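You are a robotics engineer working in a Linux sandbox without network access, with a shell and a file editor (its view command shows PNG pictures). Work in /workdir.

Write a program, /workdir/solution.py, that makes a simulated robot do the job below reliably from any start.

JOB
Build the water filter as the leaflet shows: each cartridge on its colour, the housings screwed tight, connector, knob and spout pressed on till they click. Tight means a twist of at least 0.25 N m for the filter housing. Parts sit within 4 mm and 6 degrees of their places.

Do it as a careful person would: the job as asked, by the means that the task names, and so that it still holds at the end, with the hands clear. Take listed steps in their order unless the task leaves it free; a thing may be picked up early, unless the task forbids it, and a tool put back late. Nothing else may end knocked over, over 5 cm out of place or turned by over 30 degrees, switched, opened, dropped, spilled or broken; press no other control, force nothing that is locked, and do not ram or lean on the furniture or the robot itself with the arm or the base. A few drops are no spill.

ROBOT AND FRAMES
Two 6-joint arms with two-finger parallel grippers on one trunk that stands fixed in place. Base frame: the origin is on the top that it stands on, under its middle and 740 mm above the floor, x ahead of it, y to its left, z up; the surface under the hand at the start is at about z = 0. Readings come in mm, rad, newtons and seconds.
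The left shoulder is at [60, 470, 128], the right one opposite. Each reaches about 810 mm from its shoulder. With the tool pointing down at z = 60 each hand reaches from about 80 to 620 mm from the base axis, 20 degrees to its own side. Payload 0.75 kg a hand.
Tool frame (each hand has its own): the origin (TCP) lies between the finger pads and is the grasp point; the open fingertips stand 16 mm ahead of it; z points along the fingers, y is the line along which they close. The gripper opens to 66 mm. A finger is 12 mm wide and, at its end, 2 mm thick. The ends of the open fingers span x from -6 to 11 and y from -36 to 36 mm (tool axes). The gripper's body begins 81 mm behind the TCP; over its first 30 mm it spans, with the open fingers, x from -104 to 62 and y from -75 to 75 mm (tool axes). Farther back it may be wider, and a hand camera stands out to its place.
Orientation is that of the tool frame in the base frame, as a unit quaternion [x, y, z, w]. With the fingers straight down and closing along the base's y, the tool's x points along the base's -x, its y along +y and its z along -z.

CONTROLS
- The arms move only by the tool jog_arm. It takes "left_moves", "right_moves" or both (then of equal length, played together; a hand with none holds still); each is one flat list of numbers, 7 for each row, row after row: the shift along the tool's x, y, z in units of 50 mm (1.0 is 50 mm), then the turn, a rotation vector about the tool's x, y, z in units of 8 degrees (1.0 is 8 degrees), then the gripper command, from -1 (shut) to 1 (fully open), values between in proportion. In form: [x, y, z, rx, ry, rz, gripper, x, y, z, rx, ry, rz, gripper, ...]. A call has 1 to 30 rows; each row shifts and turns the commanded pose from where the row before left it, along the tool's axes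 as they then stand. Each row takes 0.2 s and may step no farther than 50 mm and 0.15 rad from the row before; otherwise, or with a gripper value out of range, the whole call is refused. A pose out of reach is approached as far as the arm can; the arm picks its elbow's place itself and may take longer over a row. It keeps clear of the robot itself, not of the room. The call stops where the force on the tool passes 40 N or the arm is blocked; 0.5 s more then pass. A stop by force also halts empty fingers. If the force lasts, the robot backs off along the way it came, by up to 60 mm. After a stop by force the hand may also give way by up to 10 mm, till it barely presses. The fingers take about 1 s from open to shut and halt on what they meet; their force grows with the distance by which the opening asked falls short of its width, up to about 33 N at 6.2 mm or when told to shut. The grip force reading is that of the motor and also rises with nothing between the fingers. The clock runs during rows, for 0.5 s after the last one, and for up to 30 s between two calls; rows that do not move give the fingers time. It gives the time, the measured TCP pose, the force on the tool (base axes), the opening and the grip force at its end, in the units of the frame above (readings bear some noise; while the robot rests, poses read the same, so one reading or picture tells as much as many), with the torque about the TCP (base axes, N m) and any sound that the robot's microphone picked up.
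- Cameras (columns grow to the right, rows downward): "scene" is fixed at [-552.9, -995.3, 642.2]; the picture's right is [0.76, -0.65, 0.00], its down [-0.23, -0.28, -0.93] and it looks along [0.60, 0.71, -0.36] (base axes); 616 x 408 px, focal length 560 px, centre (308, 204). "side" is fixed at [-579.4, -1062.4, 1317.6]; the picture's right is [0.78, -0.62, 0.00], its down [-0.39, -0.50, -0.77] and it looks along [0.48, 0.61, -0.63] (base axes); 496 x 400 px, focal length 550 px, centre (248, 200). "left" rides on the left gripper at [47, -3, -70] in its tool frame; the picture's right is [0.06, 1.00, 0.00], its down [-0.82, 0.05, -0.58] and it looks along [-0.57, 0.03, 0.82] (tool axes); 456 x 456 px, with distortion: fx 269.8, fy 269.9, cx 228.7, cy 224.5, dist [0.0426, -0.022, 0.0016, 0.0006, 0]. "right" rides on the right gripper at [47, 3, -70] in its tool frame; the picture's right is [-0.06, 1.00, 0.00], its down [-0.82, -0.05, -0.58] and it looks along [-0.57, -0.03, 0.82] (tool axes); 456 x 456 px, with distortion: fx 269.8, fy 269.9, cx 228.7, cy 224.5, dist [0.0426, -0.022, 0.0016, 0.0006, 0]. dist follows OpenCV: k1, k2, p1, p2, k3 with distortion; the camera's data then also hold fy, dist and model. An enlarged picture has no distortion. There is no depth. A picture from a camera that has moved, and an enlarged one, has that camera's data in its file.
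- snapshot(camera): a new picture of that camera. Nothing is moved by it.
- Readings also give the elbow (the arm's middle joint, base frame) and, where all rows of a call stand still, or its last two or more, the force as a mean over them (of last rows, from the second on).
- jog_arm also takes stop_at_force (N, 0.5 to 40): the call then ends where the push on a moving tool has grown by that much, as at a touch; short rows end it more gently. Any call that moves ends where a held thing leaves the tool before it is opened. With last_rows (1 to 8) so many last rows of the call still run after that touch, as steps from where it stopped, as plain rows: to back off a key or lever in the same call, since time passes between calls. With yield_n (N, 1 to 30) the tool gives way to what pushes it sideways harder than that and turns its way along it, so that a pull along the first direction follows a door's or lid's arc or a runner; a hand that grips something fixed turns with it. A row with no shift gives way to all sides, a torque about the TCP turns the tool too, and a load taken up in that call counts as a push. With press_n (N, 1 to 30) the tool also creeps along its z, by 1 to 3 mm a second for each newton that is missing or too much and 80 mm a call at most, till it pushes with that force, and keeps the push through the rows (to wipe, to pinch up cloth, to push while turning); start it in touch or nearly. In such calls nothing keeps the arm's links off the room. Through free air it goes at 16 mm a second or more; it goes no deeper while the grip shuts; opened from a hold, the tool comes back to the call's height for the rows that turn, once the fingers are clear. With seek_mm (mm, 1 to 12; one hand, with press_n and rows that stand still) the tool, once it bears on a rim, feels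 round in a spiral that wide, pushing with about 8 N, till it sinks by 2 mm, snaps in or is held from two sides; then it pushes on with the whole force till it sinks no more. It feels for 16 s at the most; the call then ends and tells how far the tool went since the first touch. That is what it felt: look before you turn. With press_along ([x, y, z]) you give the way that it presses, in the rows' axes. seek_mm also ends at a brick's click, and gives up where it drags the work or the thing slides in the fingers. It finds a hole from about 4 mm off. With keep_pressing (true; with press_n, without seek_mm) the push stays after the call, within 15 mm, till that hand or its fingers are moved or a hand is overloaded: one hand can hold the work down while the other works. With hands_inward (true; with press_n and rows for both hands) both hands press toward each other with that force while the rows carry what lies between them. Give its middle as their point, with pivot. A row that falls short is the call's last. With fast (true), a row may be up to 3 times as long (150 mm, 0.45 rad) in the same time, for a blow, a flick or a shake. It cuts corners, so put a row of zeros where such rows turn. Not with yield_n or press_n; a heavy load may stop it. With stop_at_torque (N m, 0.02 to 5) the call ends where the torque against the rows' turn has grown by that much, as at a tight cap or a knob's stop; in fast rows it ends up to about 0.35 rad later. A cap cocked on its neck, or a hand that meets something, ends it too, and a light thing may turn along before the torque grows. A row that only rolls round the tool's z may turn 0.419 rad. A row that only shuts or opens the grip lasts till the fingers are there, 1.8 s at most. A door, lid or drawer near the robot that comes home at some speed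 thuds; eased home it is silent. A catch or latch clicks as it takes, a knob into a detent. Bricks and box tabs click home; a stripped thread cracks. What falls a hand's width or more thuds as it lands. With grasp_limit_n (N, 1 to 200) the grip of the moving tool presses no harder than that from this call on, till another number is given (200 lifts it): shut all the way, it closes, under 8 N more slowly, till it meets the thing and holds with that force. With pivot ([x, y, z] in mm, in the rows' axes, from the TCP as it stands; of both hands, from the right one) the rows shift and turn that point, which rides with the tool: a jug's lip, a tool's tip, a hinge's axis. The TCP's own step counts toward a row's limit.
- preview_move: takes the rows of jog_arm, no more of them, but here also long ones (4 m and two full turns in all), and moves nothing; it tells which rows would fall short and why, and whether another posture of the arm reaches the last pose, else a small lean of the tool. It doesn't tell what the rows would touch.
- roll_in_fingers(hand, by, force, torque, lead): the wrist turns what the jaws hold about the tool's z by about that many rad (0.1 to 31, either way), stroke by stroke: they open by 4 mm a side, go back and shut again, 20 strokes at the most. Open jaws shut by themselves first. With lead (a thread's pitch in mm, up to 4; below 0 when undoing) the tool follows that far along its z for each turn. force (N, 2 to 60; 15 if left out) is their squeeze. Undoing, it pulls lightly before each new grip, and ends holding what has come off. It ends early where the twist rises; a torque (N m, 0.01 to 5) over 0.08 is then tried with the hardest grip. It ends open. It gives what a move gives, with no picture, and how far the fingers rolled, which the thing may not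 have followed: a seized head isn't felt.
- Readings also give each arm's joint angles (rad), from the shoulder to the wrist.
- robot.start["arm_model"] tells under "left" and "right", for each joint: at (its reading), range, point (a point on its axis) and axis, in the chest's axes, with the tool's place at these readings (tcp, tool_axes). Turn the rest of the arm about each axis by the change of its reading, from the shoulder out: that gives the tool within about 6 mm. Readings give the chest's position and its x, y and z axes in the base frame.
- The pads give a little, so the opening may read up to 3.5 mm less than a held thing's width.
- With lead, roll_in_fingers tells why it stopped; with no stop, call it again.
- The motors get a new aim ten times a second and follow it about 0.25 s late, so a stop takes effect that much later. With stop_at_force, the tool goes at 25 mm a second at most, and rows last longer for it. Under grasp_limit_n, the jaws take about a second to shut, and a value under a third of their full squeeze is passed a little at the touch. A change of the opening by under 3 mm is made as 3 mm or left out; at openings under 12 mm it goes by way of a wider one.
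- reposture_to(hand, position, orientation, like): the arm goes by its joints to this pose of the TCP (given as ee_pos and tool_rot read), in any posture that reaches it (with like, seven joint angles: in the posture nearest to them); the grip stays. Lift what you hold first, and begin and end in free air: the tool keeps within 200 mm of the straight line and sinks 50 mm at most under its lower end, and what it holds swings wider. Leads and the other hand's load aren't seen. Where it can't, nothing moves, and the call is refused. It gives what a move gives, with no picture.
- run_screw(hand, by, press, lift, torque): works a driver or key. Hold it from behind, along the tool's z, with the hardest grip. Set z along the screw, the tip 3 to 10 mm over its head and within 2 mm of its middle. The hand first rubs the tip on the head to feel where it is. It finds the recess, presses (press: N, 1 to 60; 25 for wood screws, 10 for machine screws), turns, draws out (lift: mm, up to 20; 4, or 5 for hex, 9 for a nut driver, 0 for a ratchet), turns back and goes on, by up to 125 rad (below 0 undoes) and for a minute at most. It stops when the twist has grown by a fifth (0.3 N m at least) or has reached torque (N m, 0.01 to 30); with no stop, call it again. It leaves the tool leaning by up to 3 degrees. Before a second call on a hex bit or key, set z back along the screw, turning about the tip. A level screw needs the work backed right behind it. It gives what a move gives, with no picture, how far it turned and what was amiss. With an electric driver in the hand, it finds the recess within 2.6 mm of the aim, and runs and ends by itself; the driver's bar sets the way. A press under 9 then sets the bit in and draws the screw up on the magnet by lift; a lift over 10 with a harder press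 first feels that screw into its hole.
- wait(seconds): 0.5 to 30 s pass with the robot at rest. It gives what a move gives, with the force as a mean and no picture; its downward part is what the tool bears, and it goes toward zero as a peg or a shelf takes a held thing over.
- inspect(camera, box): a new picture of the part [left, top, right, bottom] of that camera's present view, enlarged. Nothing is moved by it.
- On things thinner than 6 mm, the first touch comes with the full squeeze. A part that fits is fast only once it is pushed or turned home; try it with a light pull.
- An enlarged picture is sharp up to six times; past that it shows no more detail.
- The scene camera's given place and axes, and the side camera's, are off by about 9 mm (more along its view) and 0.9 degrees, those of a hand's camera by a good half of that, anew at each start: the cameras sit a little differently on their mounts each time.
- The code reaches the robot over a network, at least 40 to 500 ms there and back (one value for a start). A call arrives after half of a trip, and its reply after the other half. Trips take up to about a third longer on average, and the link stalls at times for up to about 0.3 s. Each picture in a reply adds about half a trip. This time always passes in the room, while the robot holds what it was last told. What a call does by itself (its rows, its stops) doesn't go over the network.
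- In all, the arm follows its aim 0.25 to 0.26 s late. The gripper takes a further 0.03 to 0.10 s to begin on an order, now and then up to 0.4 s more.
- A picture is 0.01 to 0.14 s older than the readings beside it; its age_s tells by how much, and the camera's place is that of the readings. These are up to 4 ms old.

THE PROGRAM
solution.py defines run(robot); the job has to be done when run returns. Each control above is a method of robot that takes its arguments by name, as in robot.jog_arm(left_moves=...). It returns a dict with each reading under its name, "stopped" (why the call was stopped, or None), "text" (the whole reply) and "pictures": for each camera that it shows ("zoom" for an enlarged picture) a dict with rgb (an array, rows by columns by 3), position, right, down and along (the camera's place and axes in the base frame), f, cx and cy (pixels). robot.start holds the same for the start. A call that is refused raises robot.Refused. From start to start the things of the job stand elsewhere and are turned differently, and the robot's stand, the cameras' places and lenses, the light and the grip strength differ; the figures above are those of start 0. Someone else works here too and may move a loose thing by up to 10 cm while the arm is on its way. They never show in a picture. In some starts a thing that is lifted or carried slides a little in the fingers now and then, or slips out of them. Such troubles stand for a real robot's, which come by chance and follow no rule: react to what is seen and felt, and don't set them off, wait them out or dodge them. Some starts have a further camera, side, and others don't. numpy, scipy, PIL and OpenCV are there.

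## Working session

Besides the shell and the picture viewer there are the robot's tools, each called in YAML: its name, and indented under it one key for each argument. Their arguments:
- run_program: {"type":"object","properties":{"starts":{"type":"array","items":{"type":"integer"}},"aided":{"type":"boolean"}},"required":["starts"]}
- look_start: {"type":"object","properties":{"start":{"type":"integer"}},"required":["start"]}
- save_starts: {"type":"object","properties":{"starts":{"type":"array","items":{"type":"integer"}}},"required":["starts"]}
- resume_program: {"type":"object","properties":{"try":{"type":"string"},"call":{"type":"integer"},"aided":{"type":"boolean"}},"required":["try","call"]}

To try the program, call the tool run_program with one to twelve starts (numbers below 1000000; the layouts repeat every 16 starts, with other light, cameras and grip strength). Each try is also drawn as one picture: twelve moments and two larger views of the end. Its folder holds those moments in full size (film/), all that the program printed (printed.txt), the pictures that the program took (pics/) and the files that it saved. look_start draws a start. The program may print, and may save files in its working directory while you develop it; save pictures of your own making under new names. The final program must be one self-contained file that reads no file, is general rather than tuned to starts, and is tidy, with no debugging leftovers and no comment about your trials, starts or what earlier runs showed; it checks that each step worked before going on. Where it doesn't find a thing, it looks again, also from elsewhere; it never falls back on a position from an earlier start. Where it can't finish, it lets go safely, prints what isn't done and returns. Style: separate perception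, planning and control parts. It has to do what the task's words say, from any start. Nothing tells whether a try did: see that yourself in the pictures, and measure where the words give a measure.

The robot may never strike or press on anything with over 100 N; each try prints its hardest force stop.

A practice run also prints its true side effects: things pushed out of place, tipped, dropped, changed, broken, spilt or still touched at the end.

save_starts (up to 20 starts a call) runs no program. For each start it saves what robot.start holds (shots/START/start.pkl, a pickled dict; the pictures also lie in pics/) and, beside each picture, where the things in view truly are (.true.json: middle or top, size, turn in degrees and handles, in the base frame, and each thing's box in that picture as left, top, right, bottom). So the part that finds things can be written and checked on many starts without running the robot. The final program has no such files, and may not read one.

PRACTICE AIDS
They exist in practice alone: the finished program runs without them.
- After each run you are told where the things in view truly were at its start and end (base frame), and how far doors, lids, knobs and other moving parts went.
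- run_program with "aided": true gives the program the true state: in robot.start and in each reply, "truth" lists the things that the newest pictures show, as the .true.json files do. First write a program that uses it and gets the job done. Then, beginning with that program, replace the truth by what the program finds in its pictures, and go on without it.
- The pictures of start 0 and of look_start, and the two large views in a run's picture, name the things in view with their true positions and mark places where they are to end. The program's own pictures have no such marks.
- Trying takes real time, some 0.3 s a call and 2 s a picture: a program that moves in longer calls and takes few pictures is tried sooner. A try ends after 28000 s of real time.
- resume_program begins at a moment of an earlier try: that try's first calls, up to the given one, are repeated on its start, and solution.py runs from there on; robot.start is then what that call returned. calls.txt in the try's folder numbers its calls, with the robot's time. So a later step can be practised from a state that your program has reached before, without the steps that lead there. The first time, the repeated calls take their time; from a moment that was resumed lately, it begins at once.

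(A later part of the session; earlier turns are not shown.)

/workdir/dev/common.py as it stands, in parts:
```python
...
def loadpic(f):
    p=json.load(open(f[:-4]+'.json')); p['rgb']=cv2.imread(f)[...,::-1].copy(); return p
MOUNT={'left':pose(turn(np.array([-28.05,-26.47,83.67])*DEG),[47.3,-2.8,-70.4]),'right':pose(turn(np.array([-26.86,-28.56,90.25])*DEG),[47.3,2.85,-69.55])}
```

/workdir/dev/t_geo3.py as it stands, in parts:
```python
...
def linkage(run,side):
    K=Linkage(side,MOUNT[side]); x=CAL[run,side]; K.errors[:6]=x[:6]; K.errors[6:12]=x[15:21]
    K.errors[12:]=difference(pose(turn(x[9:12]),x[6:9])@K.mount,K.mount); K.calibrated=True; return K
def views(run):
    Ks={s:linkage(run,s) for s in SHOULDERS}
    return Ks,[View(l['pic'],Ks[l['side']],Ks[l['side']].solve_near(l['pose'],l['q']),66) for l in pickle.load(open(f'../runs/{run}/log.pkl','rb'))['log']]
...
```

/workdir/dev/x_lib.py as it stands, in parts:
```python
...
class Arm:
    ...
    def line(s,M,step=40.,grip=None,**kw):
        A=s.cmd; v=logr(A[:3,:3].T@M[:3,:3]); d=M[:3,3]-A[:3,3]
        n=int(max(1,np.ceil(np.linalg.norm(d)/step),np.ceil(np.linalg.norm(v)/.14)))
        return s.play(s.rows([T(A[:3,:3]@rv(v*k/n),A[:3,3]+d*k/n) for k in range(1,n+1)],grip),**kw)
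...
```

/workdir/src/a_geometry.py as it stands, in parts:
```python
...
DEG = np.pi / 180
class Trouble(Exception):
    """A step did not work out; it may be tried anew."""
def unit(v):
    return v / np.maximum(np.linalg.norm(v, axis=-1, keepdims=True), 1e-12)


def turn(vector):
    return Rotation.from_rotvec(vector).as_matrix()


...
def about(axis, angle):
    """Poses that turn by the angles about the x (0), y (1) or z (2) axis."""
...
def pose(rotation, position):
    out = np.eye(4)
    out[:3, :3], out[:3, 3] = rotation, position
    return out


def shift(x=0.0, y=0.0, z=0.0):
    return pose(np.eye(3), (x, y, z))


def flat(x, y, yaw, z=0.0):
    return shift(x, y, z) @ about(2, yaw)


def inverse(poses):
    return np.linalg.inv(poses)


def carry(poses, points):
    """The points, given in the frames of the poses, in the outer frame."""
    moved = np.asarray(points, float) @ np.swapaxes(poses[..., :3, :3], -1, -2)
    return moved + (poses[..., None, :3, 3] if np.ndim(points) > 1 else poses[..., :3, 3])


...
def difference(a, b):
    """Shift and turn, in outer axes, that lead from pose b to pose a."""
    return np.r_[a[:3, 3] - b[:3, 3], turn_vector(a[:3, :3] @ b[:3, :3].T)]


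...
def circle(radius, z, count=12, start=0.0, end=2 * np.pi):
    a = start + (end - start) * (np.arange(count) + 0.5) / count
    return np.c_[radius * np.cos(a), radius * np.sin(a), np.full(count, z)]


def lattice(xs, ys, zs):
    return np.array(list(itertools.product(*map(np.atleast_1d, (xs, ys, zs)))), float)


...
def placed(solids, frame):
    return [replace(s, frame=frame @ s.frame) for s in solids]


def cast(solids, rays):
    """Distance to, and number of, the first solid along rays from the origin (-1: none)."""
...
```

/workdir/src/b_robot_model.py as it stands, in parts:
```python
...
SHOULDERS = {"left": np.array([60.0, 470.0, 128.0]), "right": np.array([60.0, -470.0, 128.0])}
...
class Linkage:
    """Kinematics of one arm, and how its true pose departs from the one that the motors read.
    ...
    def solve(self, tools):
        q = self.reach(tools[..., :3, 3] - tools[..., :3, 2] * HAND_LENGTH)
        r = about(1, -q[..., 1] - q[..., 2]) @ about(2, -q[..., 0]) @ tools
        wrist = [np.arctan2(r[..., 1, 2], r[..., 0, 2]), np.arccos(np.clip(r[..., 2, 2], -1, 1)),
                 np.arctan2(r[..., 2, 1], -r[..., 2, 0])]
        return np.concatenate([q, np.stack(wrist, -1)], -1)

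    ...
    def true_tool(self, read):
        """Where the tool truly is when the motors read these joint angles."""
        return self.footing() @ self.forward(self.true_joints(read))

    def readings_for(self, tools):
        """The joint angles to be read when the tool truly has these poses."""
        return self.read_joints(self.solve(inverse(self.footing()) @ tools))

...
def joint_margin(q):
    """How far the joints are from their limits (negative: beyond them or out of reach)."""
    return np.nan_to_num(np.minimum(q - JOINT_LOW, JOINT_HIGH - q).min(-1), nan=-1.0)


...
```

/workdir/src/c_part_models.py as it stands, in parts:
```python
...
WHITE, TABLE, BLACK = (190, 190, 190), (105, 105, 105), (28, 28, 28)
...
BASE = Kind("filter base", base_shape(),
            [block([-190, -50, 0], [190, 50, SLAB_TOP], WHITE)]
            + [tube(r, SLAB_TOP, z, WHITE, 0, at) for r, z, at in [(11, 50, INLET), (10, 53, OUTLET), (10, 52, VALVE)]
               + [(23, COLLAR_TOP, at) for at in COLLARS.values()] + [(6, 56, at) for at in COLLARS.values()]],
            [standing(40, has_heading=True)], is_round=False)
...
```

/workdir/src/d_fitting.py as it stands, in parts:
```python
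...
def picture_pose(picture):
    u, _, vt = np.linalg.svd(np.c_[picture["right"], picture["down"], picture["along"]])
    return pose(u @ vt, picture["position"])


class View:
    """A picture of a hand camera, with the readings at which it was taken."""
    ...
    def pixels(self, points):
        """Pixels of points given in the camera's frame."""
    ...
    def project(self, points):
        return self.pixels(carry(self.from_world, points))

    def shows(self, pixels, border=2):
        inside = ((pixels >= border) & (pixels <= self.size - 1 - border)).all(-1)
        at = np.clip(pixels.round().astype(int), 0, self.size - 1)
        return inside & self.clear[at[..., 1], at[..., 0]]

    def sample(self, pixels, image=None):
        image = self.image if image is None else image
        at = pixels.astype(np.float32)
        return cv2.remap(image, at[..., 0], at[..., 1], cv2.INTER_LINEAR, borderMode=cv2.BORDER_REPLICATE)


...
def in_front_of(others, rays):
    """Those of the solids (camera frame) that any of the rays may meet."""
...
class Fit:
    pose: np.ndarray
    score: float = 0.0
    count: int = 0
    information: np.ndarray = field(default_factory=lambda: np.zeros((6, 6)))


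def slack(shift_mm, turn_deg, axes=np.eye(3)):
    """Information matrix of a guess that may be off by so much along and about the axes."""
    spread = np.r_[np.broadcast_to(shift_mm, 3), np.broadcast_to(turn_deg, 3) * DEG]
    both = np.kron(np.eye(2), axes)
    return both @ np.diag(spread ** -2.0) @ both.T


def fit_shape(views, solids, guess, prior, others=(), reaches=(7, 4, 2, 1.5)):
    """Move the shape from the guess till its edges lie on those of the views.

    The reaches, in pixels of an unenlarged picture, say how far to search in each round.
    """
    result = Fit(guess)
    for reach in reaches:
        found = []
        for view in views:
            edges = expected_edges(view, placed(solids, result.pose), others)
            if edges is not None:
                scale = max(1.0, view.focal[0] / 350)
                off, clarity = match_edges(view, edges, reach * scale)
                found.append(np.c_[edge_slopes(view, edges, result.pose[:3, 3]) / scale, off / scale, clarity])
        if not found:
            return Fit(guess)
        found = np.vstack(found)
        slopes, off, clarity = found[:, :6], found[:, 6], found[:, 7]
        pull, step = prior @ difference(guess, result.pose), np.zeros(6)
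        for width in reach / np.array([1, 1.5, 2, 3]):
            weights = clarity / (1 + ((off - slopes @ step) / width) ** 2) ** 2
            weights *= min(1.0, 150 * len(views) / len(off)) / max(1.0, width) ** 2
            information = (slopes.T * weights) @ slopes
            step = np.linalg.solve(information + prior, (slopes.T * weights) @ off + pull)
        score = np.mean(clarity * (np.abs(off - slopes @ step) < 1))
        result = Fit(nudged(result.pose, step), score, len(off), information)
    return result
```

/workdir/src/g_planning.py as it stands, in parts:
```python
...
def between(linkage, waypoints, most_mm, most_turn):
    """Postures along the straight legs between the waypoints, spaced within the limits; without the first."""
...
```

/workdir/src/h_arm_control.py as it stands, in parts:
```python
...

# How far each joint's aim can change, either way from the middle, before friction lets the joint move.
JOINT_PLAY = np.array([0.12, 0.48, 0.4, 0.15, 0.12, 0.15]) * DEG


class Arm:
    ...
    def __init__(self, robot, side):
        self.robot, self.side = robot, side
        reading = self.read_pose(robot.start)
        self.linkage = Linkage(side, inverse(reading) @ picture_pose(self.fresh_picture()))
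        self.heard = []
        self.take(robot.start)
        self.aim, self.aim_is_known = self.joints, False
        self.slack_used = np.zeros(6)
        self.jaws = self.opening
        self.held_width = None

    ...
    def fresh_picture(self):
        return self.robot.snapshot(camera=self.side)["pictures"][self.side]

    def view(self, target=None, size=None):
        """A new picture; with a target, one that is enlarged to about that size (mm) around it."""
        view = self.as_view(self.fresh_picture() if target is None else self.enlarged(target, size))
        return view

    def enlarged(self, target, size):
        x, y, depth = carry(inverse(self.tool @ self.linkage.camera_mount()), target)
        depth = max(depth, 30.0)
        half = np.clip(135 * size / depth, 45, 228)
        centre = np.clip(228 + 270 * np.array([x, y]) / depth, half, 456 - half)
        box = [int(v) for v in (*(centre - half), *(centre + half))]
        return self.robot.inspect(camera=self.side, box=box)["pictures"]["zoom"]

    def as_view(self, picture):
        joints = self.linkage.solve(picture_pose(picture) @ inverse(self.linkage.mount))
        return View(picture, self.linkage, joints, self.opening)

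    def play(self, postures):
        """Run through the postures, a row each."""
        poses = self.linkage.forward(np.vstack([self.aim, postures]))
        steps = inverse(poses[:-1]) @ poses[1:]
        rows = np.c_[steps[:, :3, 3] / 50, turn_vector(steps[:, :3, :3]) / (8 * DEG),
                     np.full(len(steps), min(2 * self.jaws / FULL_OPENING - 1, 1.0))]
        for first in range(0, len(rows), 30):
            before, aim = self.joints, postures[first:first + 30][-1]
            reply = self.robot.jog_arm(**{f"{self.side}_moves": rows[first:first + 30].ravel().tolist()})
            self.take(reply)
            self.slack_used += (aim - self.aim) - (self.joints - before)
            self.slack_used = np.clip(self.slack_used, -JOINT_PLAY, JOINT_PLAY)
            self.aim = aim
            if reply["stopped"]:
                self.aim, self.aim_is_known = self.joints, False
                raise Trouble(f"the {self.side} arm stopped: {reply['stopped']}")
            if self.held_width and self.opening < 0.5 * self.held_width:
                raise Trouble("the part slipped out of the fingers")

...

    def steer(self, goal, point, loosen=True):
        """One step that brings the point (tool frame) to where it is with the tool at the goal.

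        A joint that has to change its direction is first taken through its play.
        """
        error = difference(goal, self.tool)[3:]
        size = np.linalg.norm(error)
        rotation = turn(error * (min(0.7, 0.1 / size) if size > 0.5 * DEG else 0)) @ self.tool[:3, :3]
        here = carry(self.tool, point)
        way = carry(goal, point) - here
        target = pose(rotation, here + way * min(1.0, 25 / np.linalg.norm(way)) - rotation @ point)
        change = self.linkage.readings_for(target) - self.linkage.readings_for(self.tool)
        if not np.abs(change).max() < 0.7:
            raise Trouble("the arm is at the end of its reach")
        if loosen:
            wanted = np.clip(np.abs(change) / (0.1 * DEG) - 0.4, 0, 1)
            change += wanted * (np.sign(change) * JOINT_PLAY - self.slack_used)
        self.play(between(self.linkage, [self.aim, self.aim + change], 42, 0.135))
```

```bash
cd /workdir && python3 - <<'E'
s=open('src/h_arm_control.py').read()
s=s.replace('''# How far each joint's aim can change, either way from the middle, before friction lets the joint move.
JOINT_PLAY = np.array([0.12, 0.48, 0.4, 0.15, 0.12, 0.15]) * DEG

''','')
s=s.replace("        self.slack_used = np.zeros(6)\n","")
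s=s.replace('''            before, aim = self.joints, postures[first:first + 30][-1]
''','')
s=s.replace('''            self.slack_used += (aim - self.aim) - (self.joints - before)
            self.slack_used = np.clip(self.slack_used, -JOINT_PLAY, JOINT_PLAY)
            self.aim = aim
''','''            self.aim = postures[first:first + 30][-1]
''')
s=s.replace('''        view = self.as_view(self.fresh_picture() if target is None else self.enlarged(target, size))
        return view
''','''        return self.as_view(self.fresh_picture() if target is None else self.enlarged(target, size))
''')
s=s[:s.index('    def steer(')]
open('src/h_arm_control.py','w').write(s)
E
cat > dev/t_cover.py <<'E'
exec(open('common.py').read())
P=lattice(np.arange(20,621,20),np.arange(-660,661,20),20)
P=P[(np.hypot(P[:,0]-60,np.abs(P[:,1])-470)>130)&(np.hypot(P[:,0],P[:,1])>70)&~((P[:,0]>520)&(np.abs(P[:,1])<200))]
pic=loadpic('../shots/3/pics/000_left.png'); Ks={s:Linkage(s,MOUNT[s]) for s in SHOULDERS}
opts=[];seen=[]
for x,y,yaw,e in itertools.product((240,300,360),(60,150,250,350,450,550),range(-180,180,30),(90,100)):
    m=[]
    for s,sg in(('left',1),('right',-1)):
        K=Ks[s]; K.calibrated=True; q=K.solve(flat(x,sg*y,sg*yaw*DEG,320)@about(1,(90+e)*DEG))
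        if joint_margin(q)<.15: break
        v=View(pic,K,q,66); c=carry(v.from_world,P); d=np.linalg.norm(c,axis=1)
        m.append(v.shows(v.pixels(c),18)&(c[:,2]>0)&(d<560))
    if len(m)==2: opts.append((x,y,yaw,e)); seen.append(m[0]*1+m[1])
seen=np.array(seen); W=np.array([0,1,1.5,1.65]+[1.65]*20)
for n in(4,5):
    best=None
    for trial in range(6):
        ch=list(np.random.randint(len(opts),size=n))
        for it in range(4):
            for k in range(n):
                rest=seen[ch[:k]+ch[k+1:]].sum(0); ch[k]=W[seen+rest].sum(1).argmax()
        c=seen[ch].sum(0)
        if best is None or W[c].sum()>best[0]: best=(W[c].sum(),ch,c)
    print(n,[opts[i] for i in best[1]],np.bincount(best[2])/len(P),P[best[2]==0][:20,:2].tolist())
E
cd dev && python t_cover.py
```

```text
4 [(360, 550, -90, 100), (300, 350, -60, 100), (300, 450, 0, 100), (240, 150, -120, 100)] [0.04 0.19 0.49 0.24 0.03 0.01] [[20.0, -660.0], [20.0, -640.0], [20.0, -620.0], [20.0, -600.0], [20.0, -340.0], [20.0, -320.0], [20.0, -300.0], [20.0, -180.0], [20.0, -160.0], [20.0, 160.0], [20.0, 180.0], [20.0, 300.0], [20.0, 320.0], [20.0, 340.0], [20.0, 600.0], [20.0, 620.0], [20.0, 640.0], [20.0, 660.0], [40.0, -660.0], [40.0, -640.0]]
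5 [(240, 150, -120, 100), (300, 450, 0, 100), (360, 350, 60, 100), (360, 250, -90, 100), (240, 350, 90, 100)] [0.01 0.12 0.44 0.3  0.12] [[20.0, -620.0], [20.0, -600.0], [20.0, -180.0], [20.0, -160.0], [20.0, 160.0], [20.0, 180.0], [20.0, 600.0], [20.0, 620.0], [40.0, -180.0], [40.0, 180.0], [520.0, -140.0], [520.0, -120.0], [520.0, 100.0], [520.0, 120.0], [520.0, 140.0], [620.0, 660.0]]
```

```bash
cd /workdir && cat >> src/h_arm_control.py <<'E'
    def steer(self, goal, point, along, advance):
        """One step: on by `advance` along the direction, and sideways till the point (tool frame) is on its line."""
        here = carry(self.tool, point)
        aside = carry(goal, point) - here
        aside -= along * (aside @ along)
        error = difference(goal, self.tool)[3:]
        size = np.linalg.norm(error)
        self.nudge(point, 0.8 * aside + advance * along, error * (min(0.7, 0.1 / size) if size > 0.5 * DEG else 0))

    def nudge(self, point, way, rotation=(0, 0, 0)):
        """Shift the aim, and turn it about the point (tool frame)."""
        aimed = self.linkage.true_tool(self.aim)
        axes = turn(rotation) @ aimed[:3, :3]
        target = pose(axes, carry(aimed, point) + way - axes @ point)
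        change = self.linkage.readings_for(target) - self.linkage.readings_for(aimed)
        if not np.abs(change).max() < 0.7:
            raise Trouble("the arm is at the end of its reach")
        self.play(between(self.linkage, [self.aim, self.aim + change], 42, 0.135))
E
cat > src/f_finding.py <<'E'


# ======================================================================
# Perception: finding things
# ======================================================================

CELL = 3.0
WHOLE_TABLE = np.array([[-30, -660], [690, 690]])
OPEN_TABLE = lattice(np.arange(20, 480, 15), np.arange(-560, 620, 15), 0)


def colour_features(rgb):
    """Brightness and two colour differences, such that light and colour cast only add to them."""
    r, g, b = np.moveaxis(np.log(np.asarray(rgb, np.float32) + 25), -1, 0)
    return np.stack([(r + g + b) / 3, 0.9 * (r - g), 0.7 * (b - (r + g) / 2)], -1)


def covered(view, solids):
    """Mask of the pixels that the solids take up."""
    mask = np.zeros(view.rgb.shape[:2], np.uint8)
    for s in solids:
        if s.is_round:
            corners = np.vstack([circle(s.radius + 1, z) for z in (-s.half[2], s.half[2])])
        else:
            corners = lattice(*(np.linspace(-h, h, 5) for h in s.half + 1))
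        points = carry(view.from_world @ s.frame, corners)
        points = points[points[:, 2] > 10]
        if len(points):
            cv2.fillConvexPoly(mask, cv2.convexHull(view.pixels(points).round().astype(np.int32)), 1)
    return mask > 0


def overhead(views, level, region, known):
    """The plane at that height as the views show it, the bare table being zero; and where it is seen."""
    xs, ys = (np.arange(low, high, CELL) for low, high in region.T)
    cells = np.stack([*np.meshgrid(xs, ys, indexing="ij"), np.full((len(xs), len(ys)), level)], -1)
    total, weight = np.zeros(cells.shape, np.float32), np.zeros(cells.shape[:2], np.float32)
    for view in views:
        hidden = covered(view, known) | ~view.clear
        table = view.project(OPEN_TABLE)
        table = table[view.shows(table)].round().astype(int)
        table = table[~hidden[table[:, 1], table[:, 0]]]
        if len(table) < 5:
            continue
        features = colour_features(view.image) - np.median(colour_features(view.image[table[:, 1], table[:, 0]]), 0)
        pixels = view.project(cells)
        seen = view.shows(pixels) & (view.sample(pixels, hidden.astype(np.float32)) < 0.1)
        share = seen * (300 / np.linalg.norm(cells - view.pose[:3, 3], axis=-1)) ** 4
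        total += share[..., None] * view.sample(pixels, features)
        weight += share
    return cells, total / np.maximum(weight, 1e-6)[..., None], weight > 0


def solid_features(solids, which):
    colours = np.array([s.colour for s in solids] + [TABLE], float)
    return colour_features(np.nan_to_num(colours, nan=150)[which])


def template(kind, frame):
    """The thing seen from above, with a mask of it and a margin around it."""
    steps = np.arange(-int(kind.size / 2 / CELL) - 6, int(kind.size / 2 / CELL) + 7) * CELL
    rays = unit(lattice(steps, steps, -4000))
    lowered = shift(z=-4000) @ frame
    _, which = cast(placed(kind.shape, lowered), rays)
    inside = (cast(placed(kind.hull, lowered), rays)[1] >= 0).reshape(len(steps), -1)
    mask = cv2.distanceTransform((~inside).astype(np.uint8), cv2.DIST_L2, 3) < np.clip(kind.size / 4, 9, 18) / CELL
    features = solid_features(kind.shape, which).reshape(*mask.shape, 3)
    return cv2.GaussianBlur(features, (0, 0), 0.8), mask.astype(np.float32)


def resemblance(picture, features, mask, yaw):
    """Correlation of the picture with the turned template, at each cell; faint contrast counts less."""
    middle = (len(mask) - 1) / 2
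    turning = cv2.getRotationMatrix2D((middle, middle), yaw / DEG, 1)
    mask = cv2.warpAffine(mask, turning, mask.shape)
    features = cv2.warpAffine(features, turning, mask.shape, borderMode=cv2.BORDER_REPLICATE)
    features -= np.einsum("ijc,ij->c", features, mask) / mask.sum()
    energy = np.einsum("ijc,ijc,ij", features, features, mask)

    def summed(image, kernel):
        return cv2.filter2D(image, -1, kernel, borderType=cv2.BORDER_CONSTANT)

    agreement = sum(summed(picture[..., c], features[..., c] * mask) for c in range(3))
    variance = summed((picture ** 2).sum(-1), mask) - (summed(picture, mask) ** 2).sum(-1) / mask.sum()
    return agreement / np.sqrt(energy * (np.maximum(variance, 0) + 0.25 * energy))


def guesses(kind, rest, views, region, known, count):
    """The poses in which the thing best matches the view from above."""
    margin = kind.size / 2 + 18
    cells, picture, _ = overhead(views, rest.level, region + [[-margin], [margin]], known)
    features, mask = template(kind, rest.pose)
    yaws = np.arange(0, 360, 15 if kind.size < 130 else 7.5) * DEG if rest.has_heading else [0.0]
    scores = np.array([resemblance(picture, features, mask, yaw) for yaw in yaws])
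    best = scores.max(0) * ((cells[..., :2] >= region[0]) & (cells[..., :2] <= region[1])).all(-1)
    found = []
    while len(found) < count and best.max() > 0.25:
        i, j = np.unravel_index(best.argmax(), best.shape)
        found.append(flat(*cells[i, j, :2], yaws[scores[:, i, j].argmax()]))
        best[np.linalg.norm(cells - cells[i, j], axis=-1) < min(kind.size / 2, 45)] = 0
    turns = (0, np.pi) if rest.has_heading else (0,)
    return [place @ about(2, angle) @ rest.pose for place in found for angle in turns]


def likeness(view, solids, others):
    """Correlation between the colours that the view shows on and around the solids, and those expected."""
    solids, others = placed(solids, view.from_world), placed(others, view.from_world)
    corners = np.vstack([carry(s.frame, lattice(*np.outer(s.half, [-1, 1]))) for s in solids])
    spots = np.clip(corners[:, :2] / np.maximum(corners[:, 2:], 10), -1, 1)
    low, high = spots.min(0), spots.max(0)
    rays = unit(lattice(*np.linspace(low - (high - low) / 6, high + (high - low) / 6, 36).T, 1))
    scene = solids + in_front_of(others, rays)
    _, which = cast(scene, rays)
    own = (which >= 0) & (which < len(solids))
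    pixels = view.pixels(100 * rays)
    near = cv2.dilate(own.reshape(36, 36).astype(np.uint8), np.ones((9, 9))).ravel() > 0
    use = near & view.shows(pixels)
    if (use & own).sum() < 12:
        return 0.0
    expected, seen = solid_features(scene, which[use]), colour_features(view.sample(pixels[use][None])[0])
    expected, seen = expected - expected.mean(0), seen - seen.mean(0)
    energy = (expected ** 2).sum() + 1e-6
    return (expected * seen).sum() / np.sqrt(energy * ((seen ** 2).sum() + 0.1 * energy))


def views_of(kind, frame, views, others, count=3):
    """The views that show the thing best: whole, large and not hidden."""
    points = carry(frame, surface_points(kind.hull))
    merits = []
    for view in views:
        local = carry(view.from_world, points)
        shown = view.shows(view.pixels(local)) & (local[:, 2] > 20)
        if others and shown.any():
            shown &= cast(placed(others, view.from_world), unit(local))[0] > np.linalg.norm(local, axis=1) - 15
        merits.append((shown.mean() > 0.25) * shown.mean() ** 2 * view.focal[0] / np.linalg.norm(local.mean(0)))
    return [views[k] for k in np.argsort(merits)[::-1][:count] if merits[k] > 0]


def surface_points(solids):
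    return np.vstack([carry(s.frame, lattice(*np.outer(s.half, [-0.6, 0, 0.6]))) for s in solids])


def resting_slack(kind, frame, shift_mm):
    """How far a thing that rests on something may be from the pose."""
    upright_and_round = kind.is_round and abs(frame[2, 2]) > 0.9
    return slack((shift_mm, shift_mm, 1.5), (0.4, 0.4, 0.01 if upright_and_round else shift_mm * 1.5),
                 pivot=frame[:3, :3] @ kind.middle)


def judge(kind, views, guess, prior, others, reaches=(7, 4, 2, 1.5)):
    """Fit the thing from the guess, and rate the fit by its edges and its colours."""
    result = fit_shape(views, kind.shape, guess, prior, others, reaches)
    if result.count:
        result.likeness = np.mean([likeness(view, placed(kind.shape, result.pose), others) for view in views])
    return result


def find(kind, views, others, region=WHOLE_TABLE, rests=None, count=4, hiding=None):
    """Fits of the kind within the region, best first."""
    fits = []
    for rest in rests or kind.rests:
        for guess in guesses(kind, rest, views, region, others if hiding is None else hiding, count):
            best_views = views_of(kind, guess, views, others)
            if best_views:
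                fits.append(judge(kind, best_views, guess, resting_slack(kind, guess, 6), others))
    return sorted(fits, key=lambda fit: -fit.merit)
E
python3 - <<'E'
s=open('/workdir/src/d_fitting.py').read()
s=s.replace('''    information: np.ndarray = field(default_factory=lambda: np.zeros((6, 6)))
''','''    information: np.ndarray = field(default_factory=lambda: np.zeros((6, 6)))
    likeness: float = 0.0

    @property
    def merit(self):
        return self.score * max(self.likeness, 0.0)
''')
a=s.index('def slack('); b=s.index('def fit_shape')
s=s[:a]+'''def slack(shift_mm, turn_deg, axes=np.eye(3), pivot=(0, 0, 0)):
    """Information matrix of a guess that may be off by so much along and about the axes.

    The turns are about the pivot, which is given from the guess's origin.
    """
    spread = np.r_[np.broadcast_to(shift_mm, 3), np.broadcast_to(turn_deg, 3) * DEG]
    at_pivot = np.eye(6)
    at_pivot[:3, 3:] = np.cross(np.eye(3), pivot).T
    local = np.kron(np.eye(2), axes.T) @ at_pivot / spread[:, None]
    return local.T @ local


'''+s[b:]
open('/workdir/src/d_fitting.py','w').write(s)
s=open('/workdir/src/f_finding.py').read()
open('/workdir/src/f_finding.py','w').write(s)
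E
cat > dev/t_base0.py <<'E'
exec(open('common.py').read()); from t_lay import ALL
ims=[]
for s in range(16):
    st=pickle.load(open(f'../shots/{s}/start.pkl','rb')); T=[t for t in ALL[s] if t['name']=='filter base'][0]; B=flat(*T['centre'][:2],T['yaw']*DEG)
    for side in SHOULDERS:
        K=Linkage(side,MOUNT[side]); p=st['pictures'][side]; v=View(p,K,K.solve(picture_pose(p)@inverse(K.mount)),66)
        t=time.time(); gs=guesses(BASE,BASE.rests[0],[v],np.array([[60,-200],[480,300]]),[],2); t1=time.time()-t
        fs=[judge(BASE,[v],g,slack(20,(5,5,8)),[],(14,10,7,4,2,1.5)) for g in gs]
        fs.sort(key=lambda f:-f.merit)
        print(s,side,'%.1f %.1f'%(t1,time.time()-t),[(round(f.score,2),round(f.likeness,2),f.count) for f in fs[:3]],difference(fs[0].pose,B)/[1,1,1,DEG,DEG,DEG] if fs else '')
E
cd dev; python t_base0.py
```

```text
0 left 1.3 1.3 [] 
0 right 1.3 1.3 [] 
1 left 1.3 1.5 [(np.float64(0.95), np.float32(0.87), 170), (np.float64(0.73), np.float32(0.61), 185), (np.float64(0.46), np.float32(0.2), 137)] [ -6.94 -12.81  10.54  -1.89   0.61  -2.16]
1 right 1.3 1.5 [(np.float64(0.89), np.float32(0.79), 124), (np.float64(0.3), np.float32(0.39), 197), (np.float64(0.37), np.float32(0.06), 145)] [-4.2  -8.53 -4.7   0.86 -0.84  4.65]
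2 left 1.3 1.4 [(np.float64(0.87), np.float32(0.79), 111), (np.float64(0.44), np.float32(0.26), 116)] [-17.38  14.74 -10.34   2.61   2.97  -0.79]
2 right 1.2 1.2 [] 
3 left 1.3 1.5 [(np.float64(0.93), np.float32(0.83), 127), (np.float64(0.66), np.float32(0.51), 140), (np.float64(0.46), np.float32(0.24), 118)] [ 30.4   11.85 -11.34   3.56  -5.55  -1.3 ]
3 right 1.3 1.5 [(np.float64(0.83), np.float32(0.78), 183), (np.float64(0.51), np.float32(0.5), 247), (np.float64(0.38), np.float32(-0.05), 194)] [ 9.37 -9.21 -3.52 -1.18 -0.1  -3.08]
4 left 1.3 1.3 [] 
4 right 1.3 1.4 [(np.float64(0.87), np.float32(0.84), 83), (np.float64(0.55), np.float32(0.55), 93), (np.float64(0.53), np.float32(0.26), 94)] [16.77 -4.05 -0.4   0.94  1.05 -3.25]
5 left 1.2 1.3 [(np.float64(0.8), np.float32(0.8), 113), (np.float64(0.53), np.float32(0.39), 113)] [-6.65 10.89 -7.82 -0.9  -0.82 -4.46]
5 right 1.2 1.4 [(np.float64(0.8), np.float32(0.83), 167), (np.float64(0.67), np.float32(0.69), 164), (np.float64(0.42), np.float32(0.08), 162)] [12.17  1.79 -9.09  0.22 -0.64 -0.72]
6 left 1.3 1.5 [(np.float64(0.79), np.float32(0.78), 150), (np.float64(0.59), np.float32(0.56), 247), (np.float64(0.48), np.float32(0.3), 151)] [-1.74  0.13 -0.86 -0.76  2.75  2.6 ]
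6 right 1.2 1.4 [(np.float64(0.88), np.float32(0.77), 171), (np.float64(0.43), np.float32(0.48), 227), (np.float64(0.24), np.float32(0.14), 217)] [ 7.67  3.59 10.64  0.61 -0.21 -3.61]
7 left 1.3 1.5 [(np.float64(0.93), np.float32(0.8), 132), (np.float64(0.66), np.float32(0.6), 212), (np.float64(0.43), np.float32(0.24), 130)] [ 9.81 13.77 -5.82  1.58 -0.01 -1.37]
7 right 1.3 1.5 [(np.float64(0.87), np.float32(0.82), 213), (np.float64(0.54), np.float32(0.56), 125), (np.float64(0.27), np.float32(0.09), 126)] [-16.16   6.43   2.3    0.44   0.82   2.63]
8 left 1.2 1.5 [(np.float64(0.84), np.float32(0.79), 174), (np.float64(0.57), np.float32(0.42), 219), (np.float64(0.5), np.float32(0.19), 155)] [16.61  3.66 -2.87  1.96 -1.63  2.71]
8 right 1.2 1.5 [(np.float64(0.83), np.float32(0.77), 173), (np.float64(0.45), np.float32(0.49), 233), (np.float64(0.34), np.float32(0.03), 194)] [ 2.79 22.9   6.59  3.56 -0.95  0.49]
9 left 1.2 1.4 [(np.float64(0.99), np.float32(0.8), 125), (np.float64(0.48), np.float32(0.3), 119), (np.float64(0.26), np.float32(0.48), 213)] [ 4.03 -9.11  4.68 -1.15  0.34  3.82]
9 right 1.2 1.2 [] 
10 left 1.3 1.5 [(np.float64(0.9), np.float32(0.82), 108), (np.float64(0.65), np.float32(0.5), 124), (np.float64(0.48), np.float32(0.26), 214)] [19.47 15.64  0.57  2.36 -2.7   0.93]
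10 right 1.3 1.4 [(np.float64(0.85), np.float32(0.75), 92), (np.float64(0.46), np.float32(0.23), 116)] [ -6.82 -13.14   3.68  -1.85  -0.7    1.06]
11 left 1.3 1.5 [(np.float64(0.77), np.float32(0.78), 249), (np.float64(0.51), np.float32(0.49), 151), (np.float64(0.46), np.float32(0.27), 207)] [ 0.35 22.99 -1.92  2.91 -0.17  0.67]
11 right 1.2 1.3 [(np.float64(0.77), np.float32(0.73), 162), (np.float64(0.7), np.float32(0.52), 157)] [ 6.98 -0.8  -3.18 -1.81 -8.61 -1.65]
12 left 1.3 1.3 [] 
12 right 1.3 1.3 [] 
13 left 1.3 1.3 [] 
13 right 1.3 1.4 [(np.float64(0.83), np.float32(0.86), 117), (np.float64(0.78), np.float32(0.65), 88), (np.float64(0.48), np.float32(0.59), 96)] [-13.46  15.69  19.94   3.51   1.31  -1.36]
14 left 1.3 1.3 [] 
14 right 1.2 1.2 [] 
15 left 1.3 1.3 [] 
15 right 1.2 1.2 [] 
```

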